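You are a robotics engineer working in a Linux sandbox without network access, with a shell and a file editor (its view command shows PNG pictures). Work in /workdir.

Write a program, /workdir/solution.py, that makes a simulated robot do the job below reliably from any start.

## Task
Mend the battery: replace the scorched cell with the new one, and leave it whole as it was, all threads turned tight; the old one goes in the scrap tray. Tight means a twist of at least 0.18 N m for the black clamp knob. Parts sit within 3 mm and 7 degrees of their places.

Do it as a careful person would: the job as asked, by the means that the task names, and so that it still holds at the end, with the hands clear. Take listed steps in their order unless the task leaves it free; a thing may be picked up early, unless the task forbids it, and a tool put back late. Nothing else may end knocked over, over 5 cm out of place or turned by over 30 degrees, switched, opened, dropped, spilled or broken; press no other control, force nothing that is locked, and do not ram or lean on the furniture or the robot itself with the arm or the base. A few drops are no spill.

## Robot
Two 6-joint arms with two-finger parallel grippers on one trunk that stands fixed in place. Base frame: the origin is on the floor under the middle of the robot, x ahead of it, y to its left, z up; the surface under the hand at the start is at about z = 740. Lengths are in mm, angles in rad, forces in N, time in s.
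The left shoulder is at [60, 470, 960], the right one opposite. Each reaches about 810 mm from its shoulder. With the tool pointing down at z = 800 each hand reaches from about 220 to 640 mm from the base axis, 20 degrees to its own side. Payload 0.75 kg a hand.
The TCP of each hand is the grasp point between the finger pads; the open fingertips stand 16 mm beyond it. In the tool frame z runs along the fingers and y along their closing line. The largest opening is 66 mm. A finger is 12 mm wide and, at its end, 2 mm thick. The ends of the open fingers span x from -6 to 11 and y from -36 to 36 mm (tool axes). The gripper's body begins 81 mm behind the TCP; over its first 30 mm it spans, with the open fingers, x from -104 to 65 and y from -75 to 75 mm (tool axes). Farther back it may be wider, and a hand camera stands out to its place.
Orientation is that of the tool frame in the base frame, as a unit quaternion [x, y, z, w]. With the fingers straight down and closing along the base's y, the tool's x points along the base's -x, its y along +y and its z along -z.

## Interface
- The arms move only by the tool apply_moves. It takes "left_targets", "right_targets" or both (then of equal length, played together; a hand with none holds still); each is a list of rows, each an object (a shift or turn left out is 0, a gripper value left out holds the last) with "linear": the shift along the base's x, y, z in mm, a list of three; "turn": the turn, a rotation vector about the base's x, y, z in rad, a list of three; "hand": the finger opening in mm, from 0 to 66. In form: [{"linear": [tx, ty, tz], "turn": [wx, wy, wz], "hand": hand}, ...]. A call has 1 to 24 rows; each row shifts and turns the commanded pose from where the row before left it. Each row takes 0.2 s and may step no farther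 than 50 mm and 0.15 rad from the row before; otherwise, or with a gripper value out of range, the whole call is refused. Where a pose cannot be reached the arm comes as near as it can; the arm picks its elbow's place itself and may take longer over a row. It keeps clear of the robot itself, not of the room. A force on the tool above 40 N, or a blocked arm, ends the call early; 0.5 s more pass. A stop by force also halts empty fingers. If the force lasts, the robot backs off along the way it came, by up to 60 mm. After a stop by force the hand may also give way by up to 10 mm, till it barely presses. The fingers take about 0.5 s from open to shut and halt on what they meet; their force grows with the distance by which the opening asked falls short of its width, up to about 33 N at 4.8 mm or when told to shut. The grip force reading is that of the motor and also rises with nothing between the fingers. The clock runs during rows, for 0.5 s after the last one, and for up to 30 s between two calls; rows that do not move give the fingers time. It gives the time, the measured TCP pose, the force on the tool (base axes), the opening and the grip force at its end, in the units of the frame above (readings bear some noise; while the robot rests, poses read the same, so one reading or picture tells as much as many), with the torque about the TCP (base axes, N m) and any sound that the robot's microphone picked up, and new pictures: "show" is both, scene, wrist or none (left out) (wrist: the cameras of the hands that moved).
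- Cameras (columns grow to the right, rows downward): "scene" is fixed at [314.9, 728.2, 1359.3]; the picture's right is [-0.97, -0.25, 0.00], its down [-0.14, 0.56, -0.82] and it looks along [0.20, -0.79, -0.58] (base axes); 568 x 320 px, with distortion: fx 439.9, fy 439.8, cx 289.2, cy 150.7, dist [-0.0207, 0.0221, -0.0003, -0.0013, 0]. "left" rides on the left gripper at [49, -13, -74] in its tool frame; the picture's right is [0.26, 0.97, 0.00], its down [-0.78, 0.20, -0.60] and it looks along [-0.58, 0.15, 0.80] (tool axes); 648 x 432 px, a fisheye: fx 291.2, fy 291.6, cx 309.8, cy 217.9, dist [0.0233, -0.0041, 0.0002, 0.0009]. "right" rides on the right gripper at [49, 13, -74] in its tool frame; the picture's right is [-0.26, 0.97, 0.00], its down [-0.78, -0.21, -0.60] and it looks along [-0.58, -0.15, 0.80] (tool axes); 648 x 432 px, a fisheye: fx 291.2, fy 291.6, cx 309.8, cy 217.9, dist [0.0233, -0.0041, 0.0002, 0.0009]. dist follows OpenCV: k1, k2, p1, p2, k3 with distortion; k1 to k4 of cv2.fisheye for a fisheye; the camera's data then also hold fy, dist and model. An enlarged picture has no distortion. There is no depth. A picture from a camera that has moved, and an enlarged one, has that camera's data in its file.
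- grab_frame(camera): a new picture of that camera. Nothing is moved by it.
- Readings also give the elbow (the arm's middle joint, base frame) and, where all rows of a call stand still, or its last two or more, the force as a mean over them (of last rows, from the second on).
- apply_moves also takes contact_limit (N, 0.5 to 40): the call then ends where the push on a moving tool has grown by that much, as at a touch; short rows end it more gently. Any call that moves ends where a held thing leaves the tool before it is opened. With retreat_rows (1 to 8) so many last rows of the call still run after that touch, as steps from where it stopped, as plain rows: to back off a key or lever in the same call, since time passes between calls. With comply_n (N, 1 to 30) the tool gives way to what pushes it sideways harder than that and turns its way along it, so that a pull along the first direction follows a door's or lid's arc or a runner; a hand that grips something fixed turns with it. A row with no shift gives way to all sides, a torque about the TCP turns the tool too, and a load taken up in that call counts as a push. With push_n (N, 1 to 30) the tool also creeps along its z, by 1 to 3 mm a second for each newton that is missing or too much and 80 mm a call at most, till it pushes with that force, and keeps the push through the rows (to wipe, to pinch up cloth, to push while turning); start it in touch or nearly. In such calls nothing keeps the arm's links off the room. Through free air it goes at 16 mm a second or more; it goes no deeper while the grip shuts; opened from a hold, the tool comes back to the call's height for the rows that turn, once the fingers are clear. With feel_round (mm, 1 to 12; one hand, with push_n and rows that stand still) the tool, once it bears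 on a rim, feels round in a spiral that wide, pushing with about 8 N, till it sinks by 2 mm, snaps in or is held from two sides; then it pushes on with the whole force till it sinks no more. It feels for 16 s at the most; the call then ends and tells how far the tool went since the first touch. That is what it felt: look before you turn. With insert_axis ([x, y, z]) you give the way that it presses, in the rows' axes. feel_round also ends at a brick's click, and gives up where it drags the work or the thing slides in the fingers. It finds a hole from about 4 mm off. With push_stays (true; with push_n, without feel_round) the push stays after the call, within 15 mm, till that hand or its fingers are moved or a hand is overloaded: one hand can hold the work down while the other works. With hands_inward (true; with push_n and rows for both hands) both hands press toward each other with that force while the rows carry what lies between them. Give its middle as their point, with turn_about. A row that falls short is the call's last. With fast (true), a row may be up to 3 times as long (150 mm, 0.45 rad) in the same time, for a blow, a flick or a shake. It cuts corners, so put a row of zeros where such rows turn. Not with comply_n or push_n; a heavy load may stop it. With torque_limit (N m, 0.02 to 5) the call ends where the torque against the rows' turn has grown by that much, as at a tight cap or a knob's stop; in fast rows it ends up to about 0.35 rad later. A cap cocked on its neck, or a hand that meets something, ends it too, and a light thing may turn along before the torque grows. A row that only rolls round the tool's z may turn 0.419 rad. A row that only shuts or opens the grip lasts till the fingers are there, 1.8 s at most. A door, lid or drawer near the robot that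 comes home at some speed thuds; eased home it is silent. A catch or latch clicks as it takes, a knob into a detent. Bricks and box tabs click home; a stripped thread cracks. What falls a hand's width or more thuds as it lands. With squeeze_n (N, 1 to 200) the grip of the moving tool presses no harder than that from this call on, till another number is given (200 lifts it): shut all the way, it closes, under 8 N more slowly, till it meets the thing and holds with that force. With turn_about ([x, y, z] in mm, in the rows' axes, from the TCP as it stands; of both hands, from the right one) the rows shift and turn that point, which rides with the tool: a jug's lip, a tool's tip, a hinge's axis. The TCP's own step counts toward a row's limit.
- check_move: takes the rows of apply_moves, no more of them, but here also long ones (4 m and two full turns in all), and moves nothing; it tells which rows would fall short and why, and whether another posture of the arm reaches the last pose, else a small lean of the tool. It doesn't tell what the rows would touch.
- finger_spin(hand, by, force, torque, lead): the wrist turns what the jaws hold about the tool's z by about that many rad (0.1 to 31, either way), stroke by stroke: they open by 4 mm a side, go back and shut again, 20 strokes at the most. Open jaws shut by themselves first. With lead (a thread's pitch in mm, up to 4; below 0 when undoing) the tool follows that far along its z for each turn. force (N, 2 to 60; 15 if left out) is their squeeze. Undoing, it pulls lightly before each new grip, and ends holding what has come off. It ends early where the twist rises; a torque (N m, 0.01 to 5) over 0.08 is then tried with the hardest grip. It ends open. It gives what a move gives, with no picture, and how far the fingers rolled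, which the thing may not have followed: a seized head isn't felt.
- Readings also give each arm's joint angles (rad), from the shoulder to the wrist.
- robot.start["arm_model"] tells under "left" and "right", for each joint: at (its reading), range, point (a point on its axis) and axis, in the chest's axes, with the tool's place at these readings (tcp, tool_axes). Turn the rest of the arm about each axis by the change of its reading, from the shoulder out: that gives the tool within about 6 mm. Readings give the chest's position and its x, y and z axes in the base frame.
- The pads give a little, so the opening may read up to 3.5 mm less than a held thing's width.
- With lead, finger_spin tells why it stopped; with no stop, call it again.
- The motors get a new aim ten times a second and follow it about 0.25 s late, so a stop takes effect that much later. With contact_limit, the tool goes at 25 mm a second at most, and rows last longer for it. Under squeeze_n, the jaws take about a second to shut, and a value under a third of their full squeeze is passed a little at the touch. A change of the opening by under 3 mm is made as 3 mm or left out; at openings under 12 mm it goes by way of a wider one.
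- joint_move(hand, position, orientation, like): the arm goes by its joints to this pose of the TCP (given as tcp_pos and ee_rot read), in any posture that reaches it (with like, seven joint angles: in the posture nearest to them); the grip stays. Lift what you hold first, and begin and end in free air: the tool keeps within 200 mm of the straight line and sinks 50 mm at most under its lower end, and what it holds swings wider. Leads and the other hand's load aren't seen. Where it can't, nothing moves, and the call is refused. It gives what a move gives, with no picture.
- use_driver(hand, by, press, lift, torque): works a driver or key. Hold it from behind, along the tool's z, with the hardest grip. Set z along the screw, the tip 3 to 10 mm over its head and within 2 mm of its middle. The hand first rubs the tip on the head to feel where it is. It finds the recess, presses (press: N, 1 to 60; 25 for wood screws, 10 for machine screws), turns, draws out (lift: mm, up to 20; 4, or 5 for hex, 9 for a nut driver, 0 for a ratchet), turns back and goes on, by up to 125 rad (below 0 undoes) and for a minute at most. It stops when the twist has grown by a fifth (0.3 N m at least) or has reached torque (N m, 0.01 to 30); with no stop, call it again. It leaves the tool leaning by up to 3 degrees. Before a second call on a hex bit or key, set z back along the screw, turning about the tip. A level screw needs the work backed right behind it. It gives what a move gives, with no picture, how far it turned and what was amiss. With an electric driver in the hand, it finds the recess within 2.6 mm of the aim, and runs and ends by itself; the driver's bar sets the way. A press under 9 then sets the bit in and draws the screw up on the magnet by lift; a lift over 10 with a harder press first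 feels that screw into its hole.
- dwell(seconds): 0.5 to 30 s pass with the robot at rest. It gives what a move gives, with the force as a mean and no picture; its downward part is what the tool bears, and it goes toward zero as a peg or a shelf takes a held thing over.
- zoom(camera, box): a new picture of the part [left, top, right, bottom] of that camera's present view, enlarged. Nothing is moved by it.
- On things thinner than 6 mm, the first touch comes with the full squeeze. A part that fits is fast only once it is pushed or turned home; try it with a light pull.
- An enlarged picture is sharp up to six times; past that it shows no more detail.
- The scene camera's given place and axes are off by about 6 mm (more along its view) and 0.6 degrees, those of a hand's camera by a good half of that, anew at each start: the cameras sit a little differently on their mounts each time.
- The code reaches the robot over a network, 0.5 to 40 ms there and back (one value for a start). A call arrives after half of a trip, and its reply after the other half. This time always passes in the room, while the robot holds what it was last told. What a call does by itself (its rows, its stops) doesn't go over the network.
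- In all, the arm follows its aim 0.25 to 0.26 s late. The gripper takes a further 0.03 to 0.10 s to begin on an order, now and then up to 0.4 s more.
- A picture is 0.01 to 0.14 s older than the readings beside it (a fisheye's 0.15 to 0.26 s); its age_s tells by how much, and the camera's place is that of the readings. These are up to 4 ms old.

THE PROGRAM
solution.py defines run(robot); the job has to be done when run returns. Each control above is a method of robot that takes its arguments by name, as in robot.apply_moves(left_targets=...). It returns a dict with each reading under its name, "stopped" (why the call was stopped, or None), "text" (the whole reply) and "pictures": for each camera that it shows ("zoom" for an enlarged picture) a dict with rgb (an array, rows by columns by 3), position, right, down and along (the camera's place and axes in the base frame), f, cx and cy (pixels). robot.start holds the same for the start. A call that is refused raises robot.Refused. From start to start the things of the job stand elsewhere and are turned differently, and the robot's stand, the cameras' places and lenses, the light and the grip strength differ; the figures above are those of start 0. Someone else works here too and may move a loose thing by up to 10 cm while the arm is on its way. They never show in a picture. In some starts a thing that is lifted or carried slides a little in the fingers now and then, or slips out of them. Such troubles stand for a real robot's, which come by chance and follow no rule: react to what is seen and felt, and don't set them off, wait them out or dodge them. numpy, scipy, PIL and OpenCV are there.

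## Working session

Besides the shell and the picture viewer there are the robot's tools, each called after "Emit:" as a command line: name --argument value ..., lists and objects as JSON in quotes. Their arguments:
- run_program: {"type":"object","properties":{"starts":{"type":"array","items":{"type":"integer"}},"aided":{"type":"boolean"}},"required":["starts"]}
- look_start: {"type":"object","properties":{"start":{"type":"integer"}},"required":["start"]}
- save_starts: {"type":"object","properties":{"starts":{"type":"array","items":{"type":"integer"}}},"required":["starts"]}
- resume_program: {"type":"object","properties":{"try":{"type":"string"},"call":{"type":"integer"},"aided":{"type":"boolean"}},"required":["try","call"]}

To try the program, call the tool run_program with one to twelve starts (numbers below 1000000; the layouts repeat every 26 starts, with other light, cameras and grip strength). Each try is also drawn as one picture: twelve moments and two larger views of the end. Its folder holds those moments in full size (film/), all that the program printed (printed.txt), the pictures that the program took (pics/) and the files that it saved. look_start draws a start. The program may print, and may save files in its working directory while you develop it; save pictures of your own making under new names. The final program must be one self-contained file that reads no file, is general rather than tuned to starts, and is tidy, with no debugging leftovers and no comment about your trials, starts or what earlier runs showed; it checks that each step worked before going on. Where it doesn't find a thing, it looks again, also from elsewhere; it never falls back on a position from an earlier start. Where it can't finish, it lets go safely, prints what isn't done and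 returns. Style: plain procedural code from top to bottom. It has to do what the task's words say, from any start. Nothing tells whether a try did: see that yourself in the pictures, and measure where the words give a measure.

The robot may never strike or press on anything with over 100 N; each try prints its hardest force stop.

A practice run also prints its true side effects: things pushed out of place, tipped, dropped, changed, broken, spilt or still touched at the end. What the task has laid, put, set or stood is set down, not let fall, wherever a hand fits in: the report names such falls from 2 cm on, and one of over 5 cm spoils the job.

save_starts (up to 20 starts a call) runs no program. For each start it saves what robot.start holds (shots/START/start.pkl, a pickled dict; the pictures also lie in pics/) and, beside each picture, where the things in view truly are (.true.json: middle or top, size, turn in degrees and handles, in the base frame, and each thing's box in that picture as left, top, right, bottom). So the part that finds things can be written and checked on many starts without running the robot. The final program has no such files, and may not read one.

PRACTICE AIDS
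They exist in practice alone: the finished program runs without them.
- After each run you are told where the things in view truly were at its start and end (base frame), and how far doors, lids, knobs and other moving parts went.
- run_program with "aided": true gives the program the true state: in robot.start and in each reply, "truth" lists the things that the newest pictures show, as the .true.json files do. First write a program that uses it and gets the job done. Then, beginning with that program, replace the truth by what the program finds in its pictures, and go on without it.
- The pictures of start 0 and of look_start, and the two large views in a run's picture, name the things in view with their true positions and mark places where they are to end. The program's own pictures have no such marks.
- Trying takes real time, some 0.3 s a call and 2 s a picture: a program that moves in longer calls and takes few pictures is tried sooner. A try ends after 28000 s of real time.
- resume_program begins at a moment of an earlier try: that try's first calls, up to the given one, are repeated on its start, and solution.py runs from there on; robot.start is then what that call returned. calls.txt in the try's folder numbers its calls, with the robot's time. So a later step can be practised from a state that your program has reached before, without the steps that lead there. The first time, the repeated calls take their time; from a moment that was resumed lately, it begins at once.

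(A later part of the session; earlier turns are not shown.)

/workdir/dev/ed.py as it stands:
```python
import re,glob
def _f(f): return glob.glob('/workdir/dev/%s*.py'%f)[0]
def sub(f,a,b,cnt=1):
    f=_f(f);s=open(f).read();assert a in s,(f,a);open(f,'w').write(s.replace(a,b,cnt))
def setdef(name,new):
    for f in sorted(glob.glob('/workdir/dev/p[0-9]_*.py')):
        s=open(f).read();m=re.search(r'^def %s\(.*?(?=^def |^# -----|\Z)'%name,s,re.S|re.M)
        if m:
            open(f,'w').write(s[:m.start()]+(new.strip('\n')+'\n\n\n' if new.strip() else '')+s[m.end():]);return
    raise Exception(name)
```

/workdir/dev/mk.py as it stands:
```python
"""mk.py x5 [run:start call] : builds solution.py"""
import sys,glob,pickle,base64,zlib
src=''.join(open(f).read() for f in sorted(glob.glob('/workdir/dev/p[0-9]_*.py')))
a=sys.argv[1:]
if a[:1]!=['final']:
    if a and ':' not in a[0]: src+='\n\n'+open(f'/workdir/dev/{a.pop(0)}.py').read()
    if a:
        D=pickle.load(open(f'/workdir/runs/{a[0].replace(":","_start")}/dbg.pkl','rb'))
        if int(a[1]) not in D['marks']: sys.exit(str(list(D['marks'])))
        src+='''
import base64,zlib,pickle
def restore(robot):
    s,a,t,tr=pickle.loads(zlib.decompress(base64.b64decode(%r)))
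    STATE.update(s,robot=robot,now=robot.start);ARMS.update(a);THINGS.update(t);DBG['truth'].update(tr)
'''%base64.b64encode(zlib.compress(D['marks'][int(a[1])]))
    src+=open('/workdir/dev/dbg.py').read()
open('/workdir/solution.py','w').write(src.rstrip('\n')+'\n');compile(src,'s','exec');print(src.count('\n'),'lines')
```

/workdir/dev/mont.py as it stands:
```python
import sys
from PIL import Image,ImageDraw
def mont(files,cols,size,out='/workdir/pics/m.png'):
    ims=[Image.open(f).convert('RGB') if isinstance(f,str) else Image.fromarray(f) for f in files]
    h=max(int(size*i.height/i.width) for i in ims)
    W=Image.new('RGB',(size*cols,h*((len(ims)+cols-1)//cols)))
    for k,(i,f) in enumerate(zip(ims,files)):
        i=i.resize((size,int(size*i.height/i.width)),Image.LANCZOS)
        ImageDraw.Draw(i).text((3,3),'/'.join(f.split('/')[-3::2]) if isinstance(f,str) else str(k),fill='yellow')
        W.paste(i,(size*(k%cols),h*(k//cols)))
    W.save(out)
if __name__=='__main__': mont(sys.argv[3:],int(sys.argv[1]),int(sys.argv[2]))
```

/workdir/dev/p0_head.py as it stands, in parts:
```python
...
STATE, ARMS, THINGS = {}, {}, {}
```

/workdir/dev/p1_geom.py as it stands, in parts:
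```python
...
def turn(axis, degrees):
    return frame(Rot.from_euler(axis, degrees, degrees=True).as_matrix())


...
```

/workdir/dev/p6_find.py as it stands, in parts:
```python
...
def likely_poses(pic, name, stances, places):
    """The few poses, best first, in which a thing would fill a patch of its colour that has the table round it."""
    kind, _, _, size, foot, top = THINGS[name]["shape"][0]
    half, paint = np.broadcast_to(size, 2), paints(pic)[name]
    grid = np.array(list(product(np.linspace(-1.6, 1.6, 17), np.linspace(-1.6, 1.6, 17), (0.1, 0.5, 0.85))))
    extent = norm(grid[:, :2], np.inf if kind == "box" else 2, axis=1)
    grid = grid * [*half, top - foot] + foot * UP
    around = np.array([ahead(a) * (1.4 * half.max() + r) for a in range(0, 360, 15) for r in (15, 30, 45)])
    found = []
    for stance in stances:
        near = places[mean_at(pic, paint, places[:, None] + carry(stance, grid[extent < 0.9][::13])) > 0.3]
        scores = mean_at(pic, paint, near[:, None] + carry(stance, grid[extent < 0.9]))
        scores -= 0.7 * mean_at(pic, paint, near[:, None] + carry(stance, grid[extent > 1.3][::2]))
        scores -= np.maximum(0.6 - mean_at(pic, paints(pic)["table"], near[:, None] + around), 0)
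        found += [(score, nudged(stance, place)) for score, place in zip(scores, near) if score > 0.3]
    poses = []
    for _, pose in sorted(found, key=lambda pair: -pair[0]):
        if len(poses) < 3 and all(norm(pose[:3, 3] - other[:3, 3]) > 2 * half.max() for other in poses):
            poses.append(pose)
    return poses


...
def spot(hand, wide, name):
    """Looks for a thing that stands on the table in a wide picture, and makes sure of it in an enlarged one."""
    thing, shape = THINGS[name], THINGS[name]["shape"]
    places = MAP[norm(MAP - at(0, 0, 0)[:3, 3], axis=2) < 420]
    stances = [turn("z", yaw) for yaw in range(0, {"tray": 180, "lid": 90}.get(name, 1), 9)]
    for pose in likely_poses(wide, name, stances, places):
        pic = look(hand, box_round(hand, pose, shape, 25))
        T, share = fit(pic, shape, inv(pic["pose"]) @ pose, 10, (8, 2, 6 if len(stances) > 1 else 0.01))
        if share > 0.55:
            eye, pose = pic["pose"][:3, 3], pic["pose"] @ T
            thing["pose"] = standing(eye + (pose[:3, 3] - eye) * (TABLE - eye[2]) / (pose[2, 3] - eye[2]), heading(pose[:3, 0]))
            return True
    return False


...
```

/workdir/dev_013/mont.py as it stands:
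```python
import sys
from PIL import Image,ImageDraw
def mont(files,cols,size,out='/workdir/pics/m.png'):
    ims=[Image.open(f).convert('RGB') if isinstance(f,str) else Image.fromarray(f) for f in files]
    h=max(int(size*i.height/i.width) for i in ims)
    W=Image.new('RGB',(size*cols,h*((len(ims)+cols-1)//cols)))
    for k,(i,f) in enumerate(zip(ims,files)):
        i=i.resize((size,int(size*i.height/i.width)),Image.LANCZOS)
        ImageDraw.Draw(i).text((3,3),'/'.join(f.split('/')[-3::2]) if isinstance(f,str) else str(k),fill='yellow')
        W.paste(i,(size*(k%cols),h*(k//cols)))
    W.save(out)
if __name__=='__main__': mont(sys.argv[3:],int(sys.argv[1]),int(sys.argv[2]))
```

```bash
cd /workdir/dev && python3 - <<'E'
from ed import *
sub('p6','scores -= np.maximum(0.6 - mean_at','scores -= 2 * np.maximum(0.5 - mean_at')
sub('p6','''    stances = [turn("z", yaw) for yaw in range(0, {"tray"''','''    for other in {"knob", "old cell", "new cell"} - {name}:
        if THINGS[other]["pose"] is not None and name != "tray":
            places = places[norm(places - THINGS[other]["pose"][:3, 3], axis=1) > 30]
    stances = [turn("z", yaw) for yaw in range(0, {"tray"''')
E
python3 mk.py
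cat > sm <<'E'
#!/bin/bash
for f in /workdir/runs/$1_start*/printed.txt; do echo "== $f"; grep -E "${2:-^!!|Error|^shares|^  File}" $f | cut -c1-200; grep '^twists' $f | tail -1; done
E
chmod +x sm
```

```text
1477 lines
```

Emit:
run_program --starts '[0,5,9,14,23,25]' --aided true

```text
start 0: the program ran to its end; ended at 594 s after 408 calls; force stops 0; side effects: none; picture: runs/017_start0/film.png
truly, at the start (base frame, mm): green cell middle [534.0, 169.0, 782.0], turned -90.0 degrees; green cell middle [506.0, 169.0, 782.0], turned -90.0 degrees; new cell middle [604.0, 181.0, 772.0], turned 6.0 degrees; blue contact lid middle [520.0, 155.0, 817.0], turned -90.0 degrees; black clamp knob middle [520.0, 155.0, 832.0], turned -90.0 degrees; scorched cell middle [506.0, 141.0, 782.0], turned -90.0 degrees; scrap top [464.0, -9.0, 744.0], turned -70.0 degrees; scrap tray middle [464.0, -9.0, 754.0], turned -70.0 degrees; cell stand middle [540.0, 295.0, 750.0], turned -90.0 degrees; battery case middle [520.0, 155.0, 790.0], turned -90.0 degrees; blue blade fuse middle [518.0, 476.0, 758.0], turned -90.0 degrees; brass contact ring middle [570.0, -170.0, 744.0], turned -90.0 degrees; ball bearing middle [535.0, -235.0, 745.0], turned -90.0 degrees; green terminal plug middle [570.0, 476.0, 757.0], turned -90.0 degrees; green terminal plug middle [570.0, 528.0, 757.0], turned 90.0 degrees; orange terminal plug middle [626.0, 476.0, 757.0], turned -90.0 degrees
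truly, at the end (base frame, mm): green cell middle [534.0, 169.0, 782.0], turned -90.0 degrees; green cell middle [534.0, 141.0, 782.0], turned -87.0 degrees; green cell middle [506.0, 169.0, 782.0], turned -92.0 degrees; new cell middle [505.0, 141.0, 782.0], turned 125.0 degrees; blue contact lid middle [519.0, 155.0, 817.0], turned -89.0 degrees; black clamp knob middle [520.0, 155.0, 832.0], turned 150.0 degrees; scorched cell middle [434.0, 17.0, 776.0], turned 165.0 degrees; scrap top [463.0, -9.0, 744.0], turned -70.0 degrees; cell stand middle [540.0, 295.0, 750.0], turned -90.0 degrees; ball bearing middle [535.0, -305.0, 745.0], turned -90.0 degrees; ball bearing middle [535.0, -235.0, 745.0], turned -90.0 degrees; battery case middle [520.0, 155.0, 790.0], turned -90.0 degrees; green terminal plug middle [570.0, 476.0, 757.0], turned -90.0 degrees; slip ring rotor middle [615.0, -420.0, 804.0], turned -90.0 degrees; brass contact ring middle [605.0, -305.0, 744.0], turned -90.0 degrees; brass contact ring middle [570.0, -170.0, 744.0], turned -90.0 degrees

start 5: the program ran to its end; ended at 586 s after 394 calls; force stops 0; side effects: none; picture: runs/017_start5/film.png
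truly, at the start (base frame, mm): green cell middle [484.0, -109.0, 782.0], turned -90.0 degrees; green cell middle [456.0, -81.0, 782.0], turned -90.0 degrees; new cell middle [397.0, 61.0, 772.0], turned -177.0 degrees; blue contact lid middle [470.0, -95.0, 817.0], turned -90.0 degrees; black clamp knob middle [470.0, -95.0, 832.0], turned -90.0 degrees; scorched cell middle [456.0, -109.0, 782.0], turned -90.0 degrees; cell stand middle [490.0, 45.0, 750.0], turned -90.0 degrees; battery case middle [470.0, -95.0, 790.0], turned -90.0 degrees; brass contact ring middle [520.0, -420.0, 744.0], turned -90.0 degrees; green terminal plug middle [520.0, 226.0, 757.0], turned -90.0 degrees; ball bearing middle [485.0, -485.0, 745.0], turned -90.0 degrees; blue spacer middle [595.0, -420.0, 744.0], turned -90.0 degrees; green terminal plug middle [520.0, 278.0, 757.0], turned 90.0 degrees; orange terminal plug middle [576.0, 226.0, 757.0], turned -90.0 degrees; brass contact ring middle [555.0, -485.0, 744.0], turned -90.0 degrees; slotted pad middle [520.0, 278.0, 747.0], turned -90.0 degrees
truly, at the end (base frame, mm): green cell middle [484.0, -81.0, 782.0], turned -92.0 degrees; green cell middle [484.0, -109.0, 782.0], turned -90.0 degrees; green cell middle [456.0, -81.0, 782.0], turned -92.0 degrees; new cell middle [456.0, -109.0, 782.0], turned 169.0 degrees; blue contact lid middle [469.0, -96.0, 817.0], turned -90.0 degrees; black clamp knob middle [470.0, -95.0, 832.0], turned 150.0 degrees; scorched cell middle [574.0, -132.0, 776.0], turned -101.0 degrees; scrap top [596.0, -101.0, 744.0], turned 85.0 degrees; yellow blade fuse middle [468.0, 330.0, 758.0], turned -90.0 degrees; red blade fuse middle [468.0, 278.0, 758.0], turned -90.0 degrees; blue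 blade fuse middle [468.0, 226.0, 758.0], turned -90.0 degrees; green terminal plug middle [520.0, 330.0, 757.0], turned -90.0 degrees; green terminal plug middle [520.0, 278.0, 757.0], turned 90.0 degrees; slotted pad middle [520.0, 278.0, 747.0], turned -90.0 degrees; green terminal plug middle [520.0, 226.0, 757.0], turned -90.0 degrees; brass contact ring middle [520.0, -420.0, 744.0], turned -90.0 degrees

start 9: the program ran to its end; ended at 642 s after 430 calls; force stops 0; side effects: none; picture: runs/017_start9/film.png
truly, at the start (base frame, mm): green cell middle [534.0, 119.0, 782.0], turned -90.0 degrees; green cell middle [534.0, 91.0, 782.0], turned -90.0 degrees; green cell middle [506.0, 119.0, 782.0], turned -90.0 degrees; new cell middle [629.0, 153.0, 772.0], turned 155.0 degrees; blue contact lid middle [520.0, 105.0, 817.0], turned -90.0 degrees; black clamp knob middle [520.0, 105.0, 832.0], turned -90.0 degrees; scorched cell middle [506.0, 91.0, 782.0], turned -90.0 degrees; scrap top [590.0, -62.0, 744.0], turned -70.0 degrees; cell stand middle [540.0, 245.0, 750.0], turned -90.0 degrees; blue blade fuse middle [518.0, 426.0, 758.0], turned -90.0 degrees; battery case middle [520.0, 105.0, 790.0], turned -90.0 degrees; green terminal plug middle [570.0, 426.0, 757.0], turned -90.0 degrees; red blade fuse middle [518.0, 478.0, 758.0], turned -90.0 degrees; scrap tray middle [590.0, -62.0, 754.0], turned -70.0 degrees; orange terminal plug middle [626.0, 426.0, 757.0], turned -90.0 degrees; slotted pad middle [570.0, 478.0, 747.0], turned -90.0 degrees
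truly, at the end (base frame, mm): green cell middle [534.0, 119.0, 782.0], turned -90.0 degrees; green cell middle [533.0, 91.0, 782.0], turned -91.0 degrees; green cell middle [506.0, 119.0, 782.0], turned -89.0 degrees; new cell middle [506.0, 91.0, 782.0], turned -163.0 degrees; blue contact lid middle [519.0, 105.0, 817.0], turned -91.0 degrees; black clamp knob middle [520.0, 105.0, 832.0], turned 145.0 degrees; scorched cell middle [585.0, -99.0, 776.0], turned 139.0 degrees; scrap top [590.0, -62.0, 744.0], turned -70.0 degrees; blue blade fuse middle [518.0, 426.0, 758.0], turned -90.0 degrees; ball bearing middle [535.0, -355.0, 745.0], turned -90.0 degrees; cell stand middle [540.0, 245.0, 750.0], turned -90.0 degrees; red blade fuse middle [518.0, 478.0, 758.0], turned -90.0 degrees; green terminal plug middle [570.0, 426.0, 757.0], turned -90.0 degrees; yellow blade fuse middle [518.0, 530.0, 758.0], turned -90.0 degrees; brass contact ring middle [570.0, -220.0, 744.0], turned -90.0 degrees; battery case middle [520.0, 105.0, 790.0], turned -91.0 degrees

start 14: the program ran to its end; ended at 781 s after 513 calls; force stops 0; side effects: none; picture: runs/017_start14/film.png
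truly, at the start (base frame, mm): green cell middle [484.0, 69.0, 782.0], turned -90.0 degrees; green cell middle [484.0, 41.0, 782.0], turned -90.0 degrees; green cell middle [456.0, 69.0, 782.0], turned -90.0 degrees; new cell middle [579.0, 0.0, 772.0], turned -39.0 degrees; blue contact lid middle [470.0, 55.0, 817.0], turned -90.0 degrees; black clamp knob middle [470.0, 55.0, 832.0], turned -90.0 degrees; scorched cell middle [456.0, 41.0, 782.0], turned -90.0 degrees; scrap top [532.0, -107.0, 744.0], turned -75.0 degrees; cell stand middle [490.0, 195.0, 750.0], turned -90.0 degrees; battery case middle [470.0, 55.0, 790.0], turned -90.0 degrees; blue blade fuse middle [468.0, 376.0, 758.0], turned -90.0 degrees; scrap tray middle [532.0, -107.0, 754.0], turned -75.0 degrees; green terminal plug middle [520.0, 376.0, 757.0], turned -90.0 degrees; red blade fuse middle [468.0, 428.0, 758.0], turned -90.0 degrees; brass contact ring middle [520.0, -270.0, 744.0], turned -90.0 degrees; orange terminal plug middle [576.0, 376.0, 757.0], turned -90.0 degrees
truly, at the end (base frame, mm): green cell middle [483.0, 69.0, 782.0], turned -92.0 degrees; green cell middle [484.0, 41.0, 782.0], turned -91.0 degrees; green cell middle [455.0, 69.0, 782.0], turned -91.0 degrees; new cell middle [456.0, 41.0, 782.0], turned 150.0 degrees; blue contact lid middle [469.0, 55.0, 817.0], turned -87.0 degrees; black clamp knob middle [470.0, 55.0, 832.0], turned 142.0 degrees; scorched cell middle [533.0, -150.0, 753.0], turned 96.0 degrees; scrap top [531.0, -107.0, 744.0], turned -75.0 degrees; blue blade fuse middle [468.0, 376.0, 758.0], turned -90.0 degrees; red blade fuse middle [468.0, 428.0, 758.0], turned -90.0 degrees; ball bearing middle [485.0, -335.0, 745.0],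 turned -90.0 degrees; ball bearing middle [485.0, -405.0, 745.0], turned -90.0 degrees; green terminal plug middle [520.0, 376.0, 757.0], turned -90.0 degrees; yellow blade fuse middle [468.0, 480.0, 758.0], turned -90.0 degrees; cell stand middle [490.0, 195.0, 750.0], turned -90.0 degrees; green terminal plug middle [520.0, 428.0, 757.0], turned 90.0 degrees

start 23: the program ran to its end; ended at 594 s after 393 calls; force stops 0; side effects: none; picture: runs/017_start23/film.png
truly, at the start (base frame, mm): green cell middle [534.0, 169.0, 782.0], turned -90.0 degrees; green cell middle [506.0, 169.0, 782.0], turned -90.0 degrees; new cell middle [440.0, 401.0, 772.0], turned -148.0 degrees; blue contact lid middle [520.0, 155.0, 817.0], turned -90.0 degrees; black clamp knob middle [520.0, 155.0, 832.0], turned -90.0 degrees; scorched cell middle [506.0, 141.0, 782.0], turned -90.0 degrees; scrap top [520.0, 6.0, 744.0], turned -88.0 degrees; scrap tray middle [520.0, 6.0, 754.0], turned -88.0 degrees; battery case middle [520.0, 155.0, 790.0], turned -90.0 degrees; brass contact ring middle [570.0, -170.0, 744.0], turned -90.0 degrees; ball bearing middle [535.0, -235.0, 745.0], turned -90.0 degrees; cell stand middle [540.0, 295.0, 750.0], turned -90.0 degrees; blue spacer middle [645.0, -170.0, 744.0], turned -90.0 degrees; ball bearing middle [535.0, -305.0, 745.0], turned -90.0 degrees; blue blade fuse middle [518.0, 476.0, 758.0], turned -90.0 degrees; green terminal plug middle [570.0, 476.0, 757.0], turned -90.0 degrees
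truly, at the end (base frame, mm): green cell middle [534.0, 169.0, 782.0], turned -90.0 degrees; green cell middle [533.0, 141.0, 782.0], turned -90.0 degrees; green cell middle [506.0, 169.0, 782.0], turned -90.0 degrees; new cell middle [506.0, 141.0, 782.0], turned -94.0 degrees; blue contact lid middle [520.0, 156.0, 817.0], turned -90.0 degrees; black clamp knob middle [520.0, 155.0, 832.0], turned 148.0 degrees; scorched cell middle [503.0, 34.0, 776.0], turned -179.0 degrees; scrap top [521.0, 5.0, 744.0], turned -88.0 degrees; ball bearing middle [535.0, -305.0, 745.0], turned -90.0 degrees; cell stand middle [540.0, 295.0, 750.0], turned -90.0 degrees; blue blade fuse middle [518.0, 476.0, 758.0], turned -90.0 degrees; ball bearing middle [535.0, -235.0, 745.0], turned -90.0 degrees; battery case middle [520.0, 155.0, 790.0], turned -90.0 degrees; red blade fuse middle [518.0, 528.0, 758.0], turned -90.0 degrees; green terminal plug middle [570.0, 476.0, 757.0], turned -90.0 degrees; slip ring rotor middle [615.0, -420.0, 804.0], turned -90.0 degrees

start 25: the program ran to its end; ended at 623 s after 416 calls; force stops 0; side effects: none; picture: runs/017_start25/film.png
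truly, at the start (base frame, mm): green cell middle [534.0, 169.0, 782.0], turned -90.0 degrees; green cell middle [506.0, 169.0, 782.0], turned -90.0 degrees; new cell middle [632.0, 98.0, 772.0], turned 22.0 degrees; blue contact lid middle [520.0, 155.0, 817.0], turned -90.0 degrees; black clamp knob middle [520.0, 155.0, 832.0], turned -90.0 degrees; scorched cell middle [506.0, 141.0, 782.0], turned -90.0 degrees; scrap top [400.0, 144.0, 744.0], turned -121.0 degrees; scrap tray middle [400.0, 144.0, 754.0], turned -121.0 degrees; cell stand middle [540.0, 295.0, 750.0], turned -90.0 degrees; brass contact ring middle [570.0, -170.0, 744.0], turned -90.0 degrees; ball bearing middle [535.0, -235.0, 745.0], turned -90.0 degrees; blue blade fuse middle [518.0, 476.0, 758.0], turned -90.0 degrees; battery case middle [520.0, 155.0, 790.0], turned -90.0 degrees; green terminal plug middle [570.0, 476.0, 757.0], turned -90.0 degrees; ball bearing middle [535.0, -305.0, 745.0], turned -90.0 degrees; brass contact ring middle [605.0, -235.0, 744.0], turned -90.0 degrees
truly, at the end (base frame, mm): green cell middle [534.0, 169.0, 782.0], turned -91.0 degrees; green cell middle [533.0, 141.0, 782.0], turned -88.0 degrees; green cell middle [506.0, 169.0, 782.0], turned -91.0 degrees; new cell middle [506.0, 141.0, 782.0], turned 101.0 degrees; blue contact lid middle [520.0, 155.0, 817.0], turned -89.0 degrees; black clamp knob middle [520.0, 155.0, 832.0], turned 149.0 degrees; scorched cell middle [404.0, 181.0, 776.0], turned -175.0 degrees; scrap top [399.0, 144.0, 744.0], turned -121.0 degrees; scrap tray middle [399.0, 144.0, 754.0], turned -121.0 degrees; cell stand middle [540.0, 295.0, 750.0], turned -90.0 degrees; ball bearing middle [535.0, -305.0, 745.0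], turned -90.0 degrees; blue blade fuse middle [518.0, 476.0, 758.0], turned -90.0 degrees; ball bearing middle [535.0, -235.0, 745.0], turned -90.0 degrees; battery case middle [520.0, 155.0, 790.0], turned -90.0 degrees; green terminal plug middle [570.0, 476.0, 757.0], turned -90.0 degrees; slip ring rotor middle [615.0, -420.0, 804.0], turned -90.0 degrees
```

```bash
cd /workdir; dev/sm 017
```

```text
== /workdir/runs/017_start0/printed.txt
shares [0.09 0.95 0.46 0.49] [380. 361. 182. 190.]
!! done
twists [0.27 0.23] 0.1
== /workdir/runs/017_start14/printed.txt
shares [0.14 0.87 0.82 0.57] [380. 380. 140. 142.]
!! Trouble: the tray is nowhere to be seen
!! Trouble: the old cell doesn't stand where it was put
!! done
twists [0.22 0.38] 0.095
== /workdir/runs/017_start23/printed.txt
shares [0.07 0.8  0.41 0.5 ] [380. 380. 174. 185.]
!! done
twists [0.24 0.36] 0.10500000000000001
== /workdir/runs/017_start25/printed.txt
shares [0.14 0.84 0.65 0.59] [380. 380. 199. 176.]
!! done
twists [0.24 0.3 ] 0.1
== /workdir/runs/017_start5/printed.txt
shares [0.28 0.81 0.91 0.94] [380. 215. 380. 135.]
!! done
twists [0.19 0.22 0.26] 0.095
== /workdir/runs/017_start9/printed.txt
shares [0.16 0.88 0.58 0.56] [380. 380. 198. 161.]
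!! done
twists [0.28 0.24] 0.1
```

```bash
cd /workdir && cp -r dev dev_017 && dev/lg 017:14 '>> scrap_cell' 150 '^       st|^     error|^  sight_battery|battery 0|go_exactly' | sed -n '1,/>> fit_cell/p' | cut -c1-140
```

```text
>> scrap_cell ['left'] call 148 t 213.9 real 402
>> remove_cell ['left'] call 148 t 213.9 real 402
>> find_scorched ['left'] call 148 t 213.9 real 402
 travel [66] 148+1 -> [-46.3 12.4 126.7] ax [14.3 -3.9] yaw -14.9 F [-4.6, 5.2, -0.4] Mz -0.05 w 66.0 lead [-2 -9 -17 -4 2 5]
shares [0.14 0.87 0.82 0.57] [380. 380. 140. 142.]
 travel [30] 150+1 -> [-16.7 -14.3 125.5] ax [0.3 -0.1] yaw 44.4 F [-10.3, 10.0, 0.0] Mz -0.03 w 30.0 lead [-5 -2 -35 3 13 5]
 close_on ['old cell'] 161+1 -> [-14.3 -14.3 63.3] ax [0.7 -0.1] yaw 45.1 F [-8.5, 10.4, 2.0] Mz -0.06 w 17.0 lead [5 -12 -8 3 -4 8]
 rise [10] 162+1 -> [-13.2 -14.8 19.2] ax [0.3 -0. ] yaw 45.1 F [-4.2, 5.8, -4.1] Mz -0.06 w 17.0 lead [6 -47 -11 0 -9 8]
 fit 164 72 cell 0.75 [2.5 1.52 -0.46] [0.85 -2.12 -0. ]
 rise [18] 164+1 -> [-10.5 -15.6 38.4] ax [-1.1 -1.5] yaw 45.0 F [4.2, -4.1, -3.8] Mz -0.06 w 17.0 lead [4 -44 -11 0 1 8]
 rise [20] 165+1 -> [-23.8 -30.8 59.4] ax [-1.2 -1.2] yaw 45.0 F [2.1, -3.6, -2.8] Mz -0.12 w 17.0 lead [5 -45 -6 -1 -4 8]
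>> fetch ['old cell', 'left'] call 166 t 240.8 real 433
>> put_aside ['left', 'right'] call 166 t 240.8 real 433
 travel [] 166+2 -> [-192.5 -96.3 77.1] ax [0.3 -0.2] yaw -66.0 F [2.7, -8.3, 0.0] Mz 0.07 w 17.0 lead [4 -28 1 -4 -4 -4]
 fit 171 74 cell 0.86 [-2.37 -1.4 0.5 ] [-1.22 1.77 -0. ]
>> set_down ['left'] call 171 t 249.6 real 445
 lower [] 172+3 -> 2.04 [-192.7 -97.9 2. ] ax [0.2 -0.7] yaw -66.5 F [3.5, -8.4, 5.0] Mz -0.08 w 17.0 lead [7 -23 9 -4 -13 8]
 let_go [] 175+3 -> [-193. -97.7 56. ] ax [-0.5 0.8] yaw -66.3 F [0.6, -1.8, -0.5] Mz -0.03 w 30.0 lead [7 -25 9 -5 -15 8]
 rise [36] 178+1 -> [-192.2 -99.4 89.5] ax [-0.2 0.8] yaw -66.3 F [0.7, -0.3, -2.9] Mz -0.07 w 30.0 lead [6 -42 -10 -1 -4 6]
 fit 180 75 cell 0.91 [0.54 -0.16 -1.26] [-0.74 -0.39 -0. ]
 travel [] 180+2 -> [-169.4 -132.6 290.5] ax [18. 7.6] yaw 22.7 F [-2.2, -6.4, -1.8] Mz -0.12 w 66.0 lead [4 -3 -23 -1 -1 -10]
 fit 183 76 fingers 0.94 [-0.01 0.01 0.03] [0. 0.01 -0. ]
 take_bearings [] 183+1 -> [-169.8 -123.8 290.2] ax [18.6 8.1] yaw 24.9 F [-2.2, -6.4, -1.8] Mz -0.12 w 66.0 lead [4 -3 -23 -1 -1 -10]
>> pick_up ['right', 'old cell', np.float64(62.98), 10] call 184 t 270.4 real 467
 travel [30] 184+1 -> [-194.7 -98.1 119.9] ax [4.9 9.4] yaw 62.7 F [-1.5, -1.7, 1.8] Mz -0.05 w 30.0 lead [-5 -6 -9 3 0 -13]
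 fit 186 79 cell 0.87 [-2.63 -4.94 -3.32] [0.04 -0.39 -0. ]
 fit 188 80 cell 0.87 [-0.61 0.6 0.13] [0.11 -0.03 0. ]
 fit 190 81 cell 0.85 [-0.49 -0.13 0.27] [-0.02 -0.03 -0. ]
 close_on ['old cell'] 197+1 -> [-198.5 -97.4 51.3] ax [4.6 9.8] yaw 62.8 F [1.1, 1.4, 0.6] Mz -0.01 w 16.9 lead [2 -18 -6 0 0 -3]
 rise [15] 198+1 -> [-197.1 -93. 16.6] ax [-0.2 -0.5] yaw 63.0 F [0.7, 0.4, -4.6] Mz 0.04 w 16.9 lead [1 -33 -15 -1 -1 -2]
 fit 200 82 cell 0.86 [0.11 0.21 0.98] [0.98 0.78 0. ]
 travel [] 200+1 -> [49.7 -197. 89.5] ax [0.1 0.2] yaw 21.3 F [-7.0, -5.6, -0.6] Mz 0.04 w 16.9 lead [-4 -12 -16 -1 -1 7]
 fit 203 83 tray 0.42 [3.4 -0.32 -5.23] [-1.44 0.08 1.11]
 spot ['tray'] 202+1 -> False [49.7 -197. 89.5] ax [0.1 0.2] yaw 21.3 F [-7.0, -5.6, -0.6] Mz 0.04 w 16.9 lead [-4 -12 -16 -1 -1 7]
>> find ['right', 'tray'] call 203 t 296.9 real 501
 travel [] 203+1 -> [26.9 -192.4 107.8] ax [-1.6 -1.5] yaw 37.4 F [7.6, 5.6, -2.0] Mz -0.08 w 16.9 lead [4 -42 3 9 -8 -13]
 fit 206 84 tray 0.48 [3.44 -5.39 -5.06] [-1.47 -1.55 1.79]
 spot ['tray'] 205+1 -> False [26.9 -192.4 107.8] ax [-1.6 -1.5] yaw 37.4 F [7.6, 5.6, -2.0] Mz -0.08 w 16.9 lead [4 -42 3 9 -8 -13]
 travel [] 206+1 -> [-251.4 -96.7 229.3] ax [-6.8 -3.2] yaw 28.2 F [0.7, 0.4, -2.9] Mz 0.09 w 16.9 lead [3 -29 -17 -3 -3 -1]
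 fit 209 85 tray 0.75 [3.5 3.08 -8.43] [-0.18 1.59 3.17]
 spot ['tray'] 208+1 -> True [-251.4 -96.7 229.3] ax [-6.8 -3.2] yaw 28.2 F [0.7, 0.4, -2.9] Mz 0.09 w 16.9 lead [3 -29 -17 -3 -3 -1]
 at [536.58 -101.01 740. ] 102
 travel [] 209+1 -> [52.6 -197.9 55. ] ax [-0.3 -0.3] yaw 20.7 F [0.3, 1.4, 1.8] Mz -0.01 w 16.9 lead [-1 -11 0 -2 -7 3]
 fit 212 86 tray 0.3 [-2.61 4.88 -9.43] [0.25 0.45 1.5 ]
 spot ['tray'] 211+1 -> False [52.6 -197.9 55. ] ax [-0.3 -0.3] yaw 20.7 F [0.3, 1.4, 1.8] Mz -0.01 w 16.9 lead [-1 -11 0 -2 -7 3]
>> find ['right', 'tray'] call 212 t 314.5 real 529
 travel [] 212+1 -> [28.3 -194.8 109.1] ax [-1.6 -1.7] yaw 37.4 F [8.0, 5.7, -2.0] Mz -0.06 w 16.9 lead [5 -37 0 6 -7 -6]
 fit 215 87 tray 0.44 [3.34 -4.79 -4.17] [-1.48 -1.37 1.55]
 spot ['tray'] 214+1 -> False [28.3 -194.8 109.1] ax [-1.6 -1.7] yaw 37.4 F [8.0, 5.7, -2.0] Mz -0.06 w 16.9 lead [5 -37 0 6 -7 -6]
 travel [] 215+1 -> [-250.3 -96. 231.3] ax [-6.8 -3.5] yaw 28.3 F [0.6, 0.3, -3.3] Mz 0.05 w 16.9 lead [5 -26 -14 -5 -1 5]
 fit 218 88 tray 0.39 [2.01 2.15 -10.26] [-0.19 -0.02 -3.1 ]
 spot ['tray'] 217+1 -> False [-250.3 -96. 231.3] ax [-6.8 -3.5] yaw 28.3 F [0.6, 0.3, -3.3] Mz 0.05 w 16.9 lead [5 -26 -14 -5 -1 5]
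!! Trouble: the tray is nowhere to be seen
>> recover ['left'] call 218 t 325.2 real 546
>> scrap_cell ['left'] call 219 t 327.8 real 547
>> remove_cell ['left'] call 219 t 327.8 real 547
>> fetch ['old cell', 'left'] call 219 t 327.8 real 547
 travel [] 219+1 -> [49.7 -200.4 90.1] ax [0.2 -0. ] yaw 20.1 F [-8.0, -4.6, 0.2] Mz -0.06 w 16.9 lead [0 -10 -17 -2 -2 -7]
 fit 222 89 tray 0.37 [3.69 0.17 -5.08] [-1.33 0.63 1.22]
 spot ['tray'] 221+1 -> False [49.7 -200.4 90.1] ax [0.2 -0. ] yaw 20.1 F [-8.0, -4.6, 0.2] Mz -0.06 w 16.9 lead [0 -10 -17 -2 -2 -7]
>> find ['right', 'tray'] call 222 t 333.1 real 556
 travel [] 222+1 -> [27.4 -194.6 108.4] ax [-1.7 -1.8] yaw 37.2 F [8.1, 4.8, -2.0] Mz -0.08 w 16.9 lead [4 -34 -8 5 1 -11]
 fit 225 90 tray 0.43 [3.58 -4.9 -4.42] [-1.78 -1.07 1.31]
 spot ['tray'] 224+1 -> False [27.4 -194.6 108.4] ax [-1.7 -1.8] yaw 37.2 F [8.1, 4.8, -2.0] Mz -0.08 w 16.9 lead [4 -34 -8 5 1 -11]
 travel [] 225+1 -> [-250.9 -96.2 229.4] ax [-6.5 -3.2] yaw 28.5 F [0.8, 0.3, -2.7] Mz 0.09 w 16.8 lead [6 -31 -13 -9 -3 10]
 fit 228 91 tray 0.74 [5.41 0.81 -8.61] [-0.78 -0.13 -1.23]
 spot ['tray'] 227+1 -> True [-250.9 -96.2 229.4] ax [-6.5 -3.2] yaw 28.5 F [0.8, 0.3, -2.7] Mz 0.09 w 16.8 lead [6 -31 -13 -9 -3 10]
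 at [537.54 -99.11 740. ] 107
 travel [] 228+1 -> [56.3 -196.2 55.2] ax [-0.4 -0.2] yaw 5.4 F [0.6, 1.2, 1.2] Mz 0.01 w 16.8 lead [-3 -12 3 1 -9 -2]
 fit 231 92 tray 0.44 [4.03 -1.48 -4.65] [-0.88 0.59 1.52]
 spot ['tray'] 230+1 -> False [56.3 -196.2 55.2] ax [-0.4 -0.2] yaw 5.4 F [0.6, 1.2, 1.2] Mz 0.01 w 16.8 lead [-3 -12 3 1 -9 -2]
>> find ['right', 'tray'] call 231 t 350.8 real 582
 travel [] 231+1 -> [27. -188.3 108.3] ax [-1.5 -1.7] yaw 37.6 F [8.0, 6.4, -1.4] Mz -0.06 w 16.8 lead [-4 -43 8 5 -10 -14]
 fit 234 93 tray 0.43 [4.61 -4.5 -4.35] [-1.83 -2.1 2.15]
 spot ['tray'] 233+1 -> False [27. -188.3 108.3] ax [-1.5 -1.7] yaw 37.6 F [8.0, 6.4, -1.4] Mz -0.06 w 16.8 lead [-4 -43 8 5 -10 -14]
 travel [] 234+1 -> [-253.2 -95.8 230.4] ax [-6.5 -3.2] yaw 28.4 F [0.4, 0.9, -3.3] Mz 0.07 w 16.8 lead [1 -30 -11 -9 -8 4]
 fit 237 94 tray 0.74 [3.64 2.54 -8.91] [-0.26 1.38 3.14]
 spot ['tray'] 236+1 -> True [-253.2 -95.8 230.4] ax [-6.5 -3.2] yaw 28.4 F [0.4, 0.9, -3.3] Mz 0.07 w 16.8 lead [1 -30 -11 -9 -8 4]
 at [536.54 -100.72 740. ] 102
>> set_down ['right'] call 237 t 362.1 real 601
 lower [] 240+3 -> -1.19 [53.3 -198.8 2.8] ax [-0.8 -0.9] yaw 5.5 F [4.2, 2.8, 6.0] Mz 0.03 w 16.9 lead [-3 -21 12 -2 -17 2]
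 let_go [] 243+3 -> [50.4 -201.4 53.1] ax [12.4 1.1] yaw 5.2 F [1.9, 1.7, -0.2] Mz 0.08 w 29.9 lead [-2 -24 2 3 -7 -2]
 rise [36] 246+1 -> [52.4 -199.3 91.5] ax [12.4 1.2] yaw 5.2 F [1.8, 0.5, -3.5] Mz -0.07 w 29.9 lead [-2 -47 -3 1 -10 -5]
 fit 248 95 cell 0.29 [0.9 -4.11 -2.95] [-0.39 0.03 -0. ]
!! Trouble: the old cell doesn't stand where it was put
>> recover ['left'] call 248 t 385.9 real 626
 rise [40] 250+1 -> [53.8 -197.5 133. ] ax [12.3 1.5] yaw 5.4 F [0.2, 2.0, -2.8] Mz -0.01 w 37.9 lead [-2 -45 -4 -4 -10 1]
>> scrap_cell ['left'] call 251 t 390.3 real 629
>> remove_cell ['left'] call 251 t 390.3 real 629
>> fit_cell ['left'] call 251 t 390.3 real 629
```

```bash
cd /workdir && python3 dev/show.py 017:14 83 84 85 86 88 95 72 74 s420; W=200 dev/lg 017:14 'set_down ..right' 12 xx; grep -h ' tray ' runs/017_start*/printed.txt | awk '{printf "%s ",$5}'; grep -h -A1 -E "^     (at|battery) " runs/017_start*/printed.txt | grep -E "^     (at|battery) " | head -40 | tr -d '\n' | sed 's/  */ /g;s/ 740. *//g'
```

```text
>> set_down ['right'] call 237 t 362.1 real 601
 st 239 T [8.8 -322.3 -217.4] [6. 4.2 -23. ] > [3.8 2.9 9.5] lead [-2 -13 -10 1 -6 -4] slack [-2 15 -7] Fz 1.7
 st 240 T [1.4 4.5 9.5] [0.5 -1.4 -0.1] > [0.6 0.3 0.8] lead [6 -47 11 -1 -18 6] slack [6 -15 5] Fz -3.9
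 go_exactly [3, 3] 237+3 -> [52. -199.5 12.2] ax [0.4 0.2] yaw 5.2 F [7.3, 5.8, -3.9] Mz 0.08 w 16.9 lead [6 -47 11 -1 -18 6]
 st 241 - [0.6 0.3 -5.2] [-0.1 -0.4 0.2] > [0.7 -0. 0. ] lead [-5 -37 12 -1 -18 -2] slack [-5 -7 8] Fz -2.3
 st 242 - [0.7 -0. -2.5] [-0.2 0.2 0.1] > [0.4 0.4 0.6] lead [-5 -29 9 -3 -15 -1] slack [-5 1 8] Fz -0.7
 st 243 - [0.4 0.4 -2.5] [-0.3 0.7 0. ] > [-0.8 0.5 -1.4] lead [-3 -21 12 -2 -17 2] slack [-3 15 8] Fz 6.0
 lower [] 240+3 -> -1.19 [53.3 -198.8 2.8] ax [-0.8 -0.9] yaw 5.5 F [4.2, 2.8, 6.0] Mz 0.03 w 16.9 lead [-3 -21 12 -2 -17 2]
 let_go [] 243+3 -> [50.4 -201.4 53.1] ax [12.4 1.1] yaw 5.2 F [1.9, 1.7, -0.2] Mz 0.08 w 29.9 lead [-2 -24 2 3 -7 -2]
 st 247 T [0. 0. 36.] [0. 0. 0.] > [-2.8 -0.6 -2.4] lead [-2 -47 -3 1 -10 -5] slack [-2 -15 -8] Fz -3.5
 rise [36] 246+1 -> [52.4 -199.3 91.5] ax [12.4 1.2] yaw 5.2 F [1.8, 0.5, -3.5] Mz -0.07 w 29.9 lead [-2 -47 -3 1 -10 -5]
 fit 248 95 cell 0.29 [0.9 -4.11 -2.95] [-0.39 0.03 -0. ]
0.62 0.3 0.24 0.79 0.59 0.43 0.75 0.42 0.48 0.75 0.3 0.44 0.39 is 0.37 0.43 0.74 0.44 0.43 0.74 0.77 0.62 0.58 0.53 0.51 0.48 0.53 0.54 0.34 0.24 0.53 0.87 0.3 0.63 0.34 0.66 0.25 0.51 0.52 0.28 0.64 0.67 0.59 0.86 0.56 0.33 0.69  battery [515.85 152.17] at [601.86 178.46] 0 at [464.54 -13.08] 115 at [457.98 -15.36] 110 at [458.31 -11.4] 109 battery [473.56 62.08] at [583.99 5.61] 0 at [534.76 -98.35] 106 at [ 536.58 -101.01] 102 at [537.54 -99.11] 107 at [ 536.54 -100.72] 102 battery [522.17 158.42] at [445.1 403.67] 0 at [522.33 3.11] 91 at [520.95 5.78] 91 at [521.56 5.73] 91 battery [519.42 152.59] at [630.61 96.57] 0 at [403.2 141.48] 59 at [400.73 141.53] 58 at [400.38 141.58] 58 battery [468.72 -93.59] at [395.58 61.8] 0 at [ 604.86 -116.89] 82 at [595.46 -98.01] 84 at [596.51 -99.21] 83 battery [517.7 108.43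] at [627.13 154.36] 0 at [590.17 -62.38] 110 at [590.48 -55.61] 108 at [592.02 -56.96] 109
```

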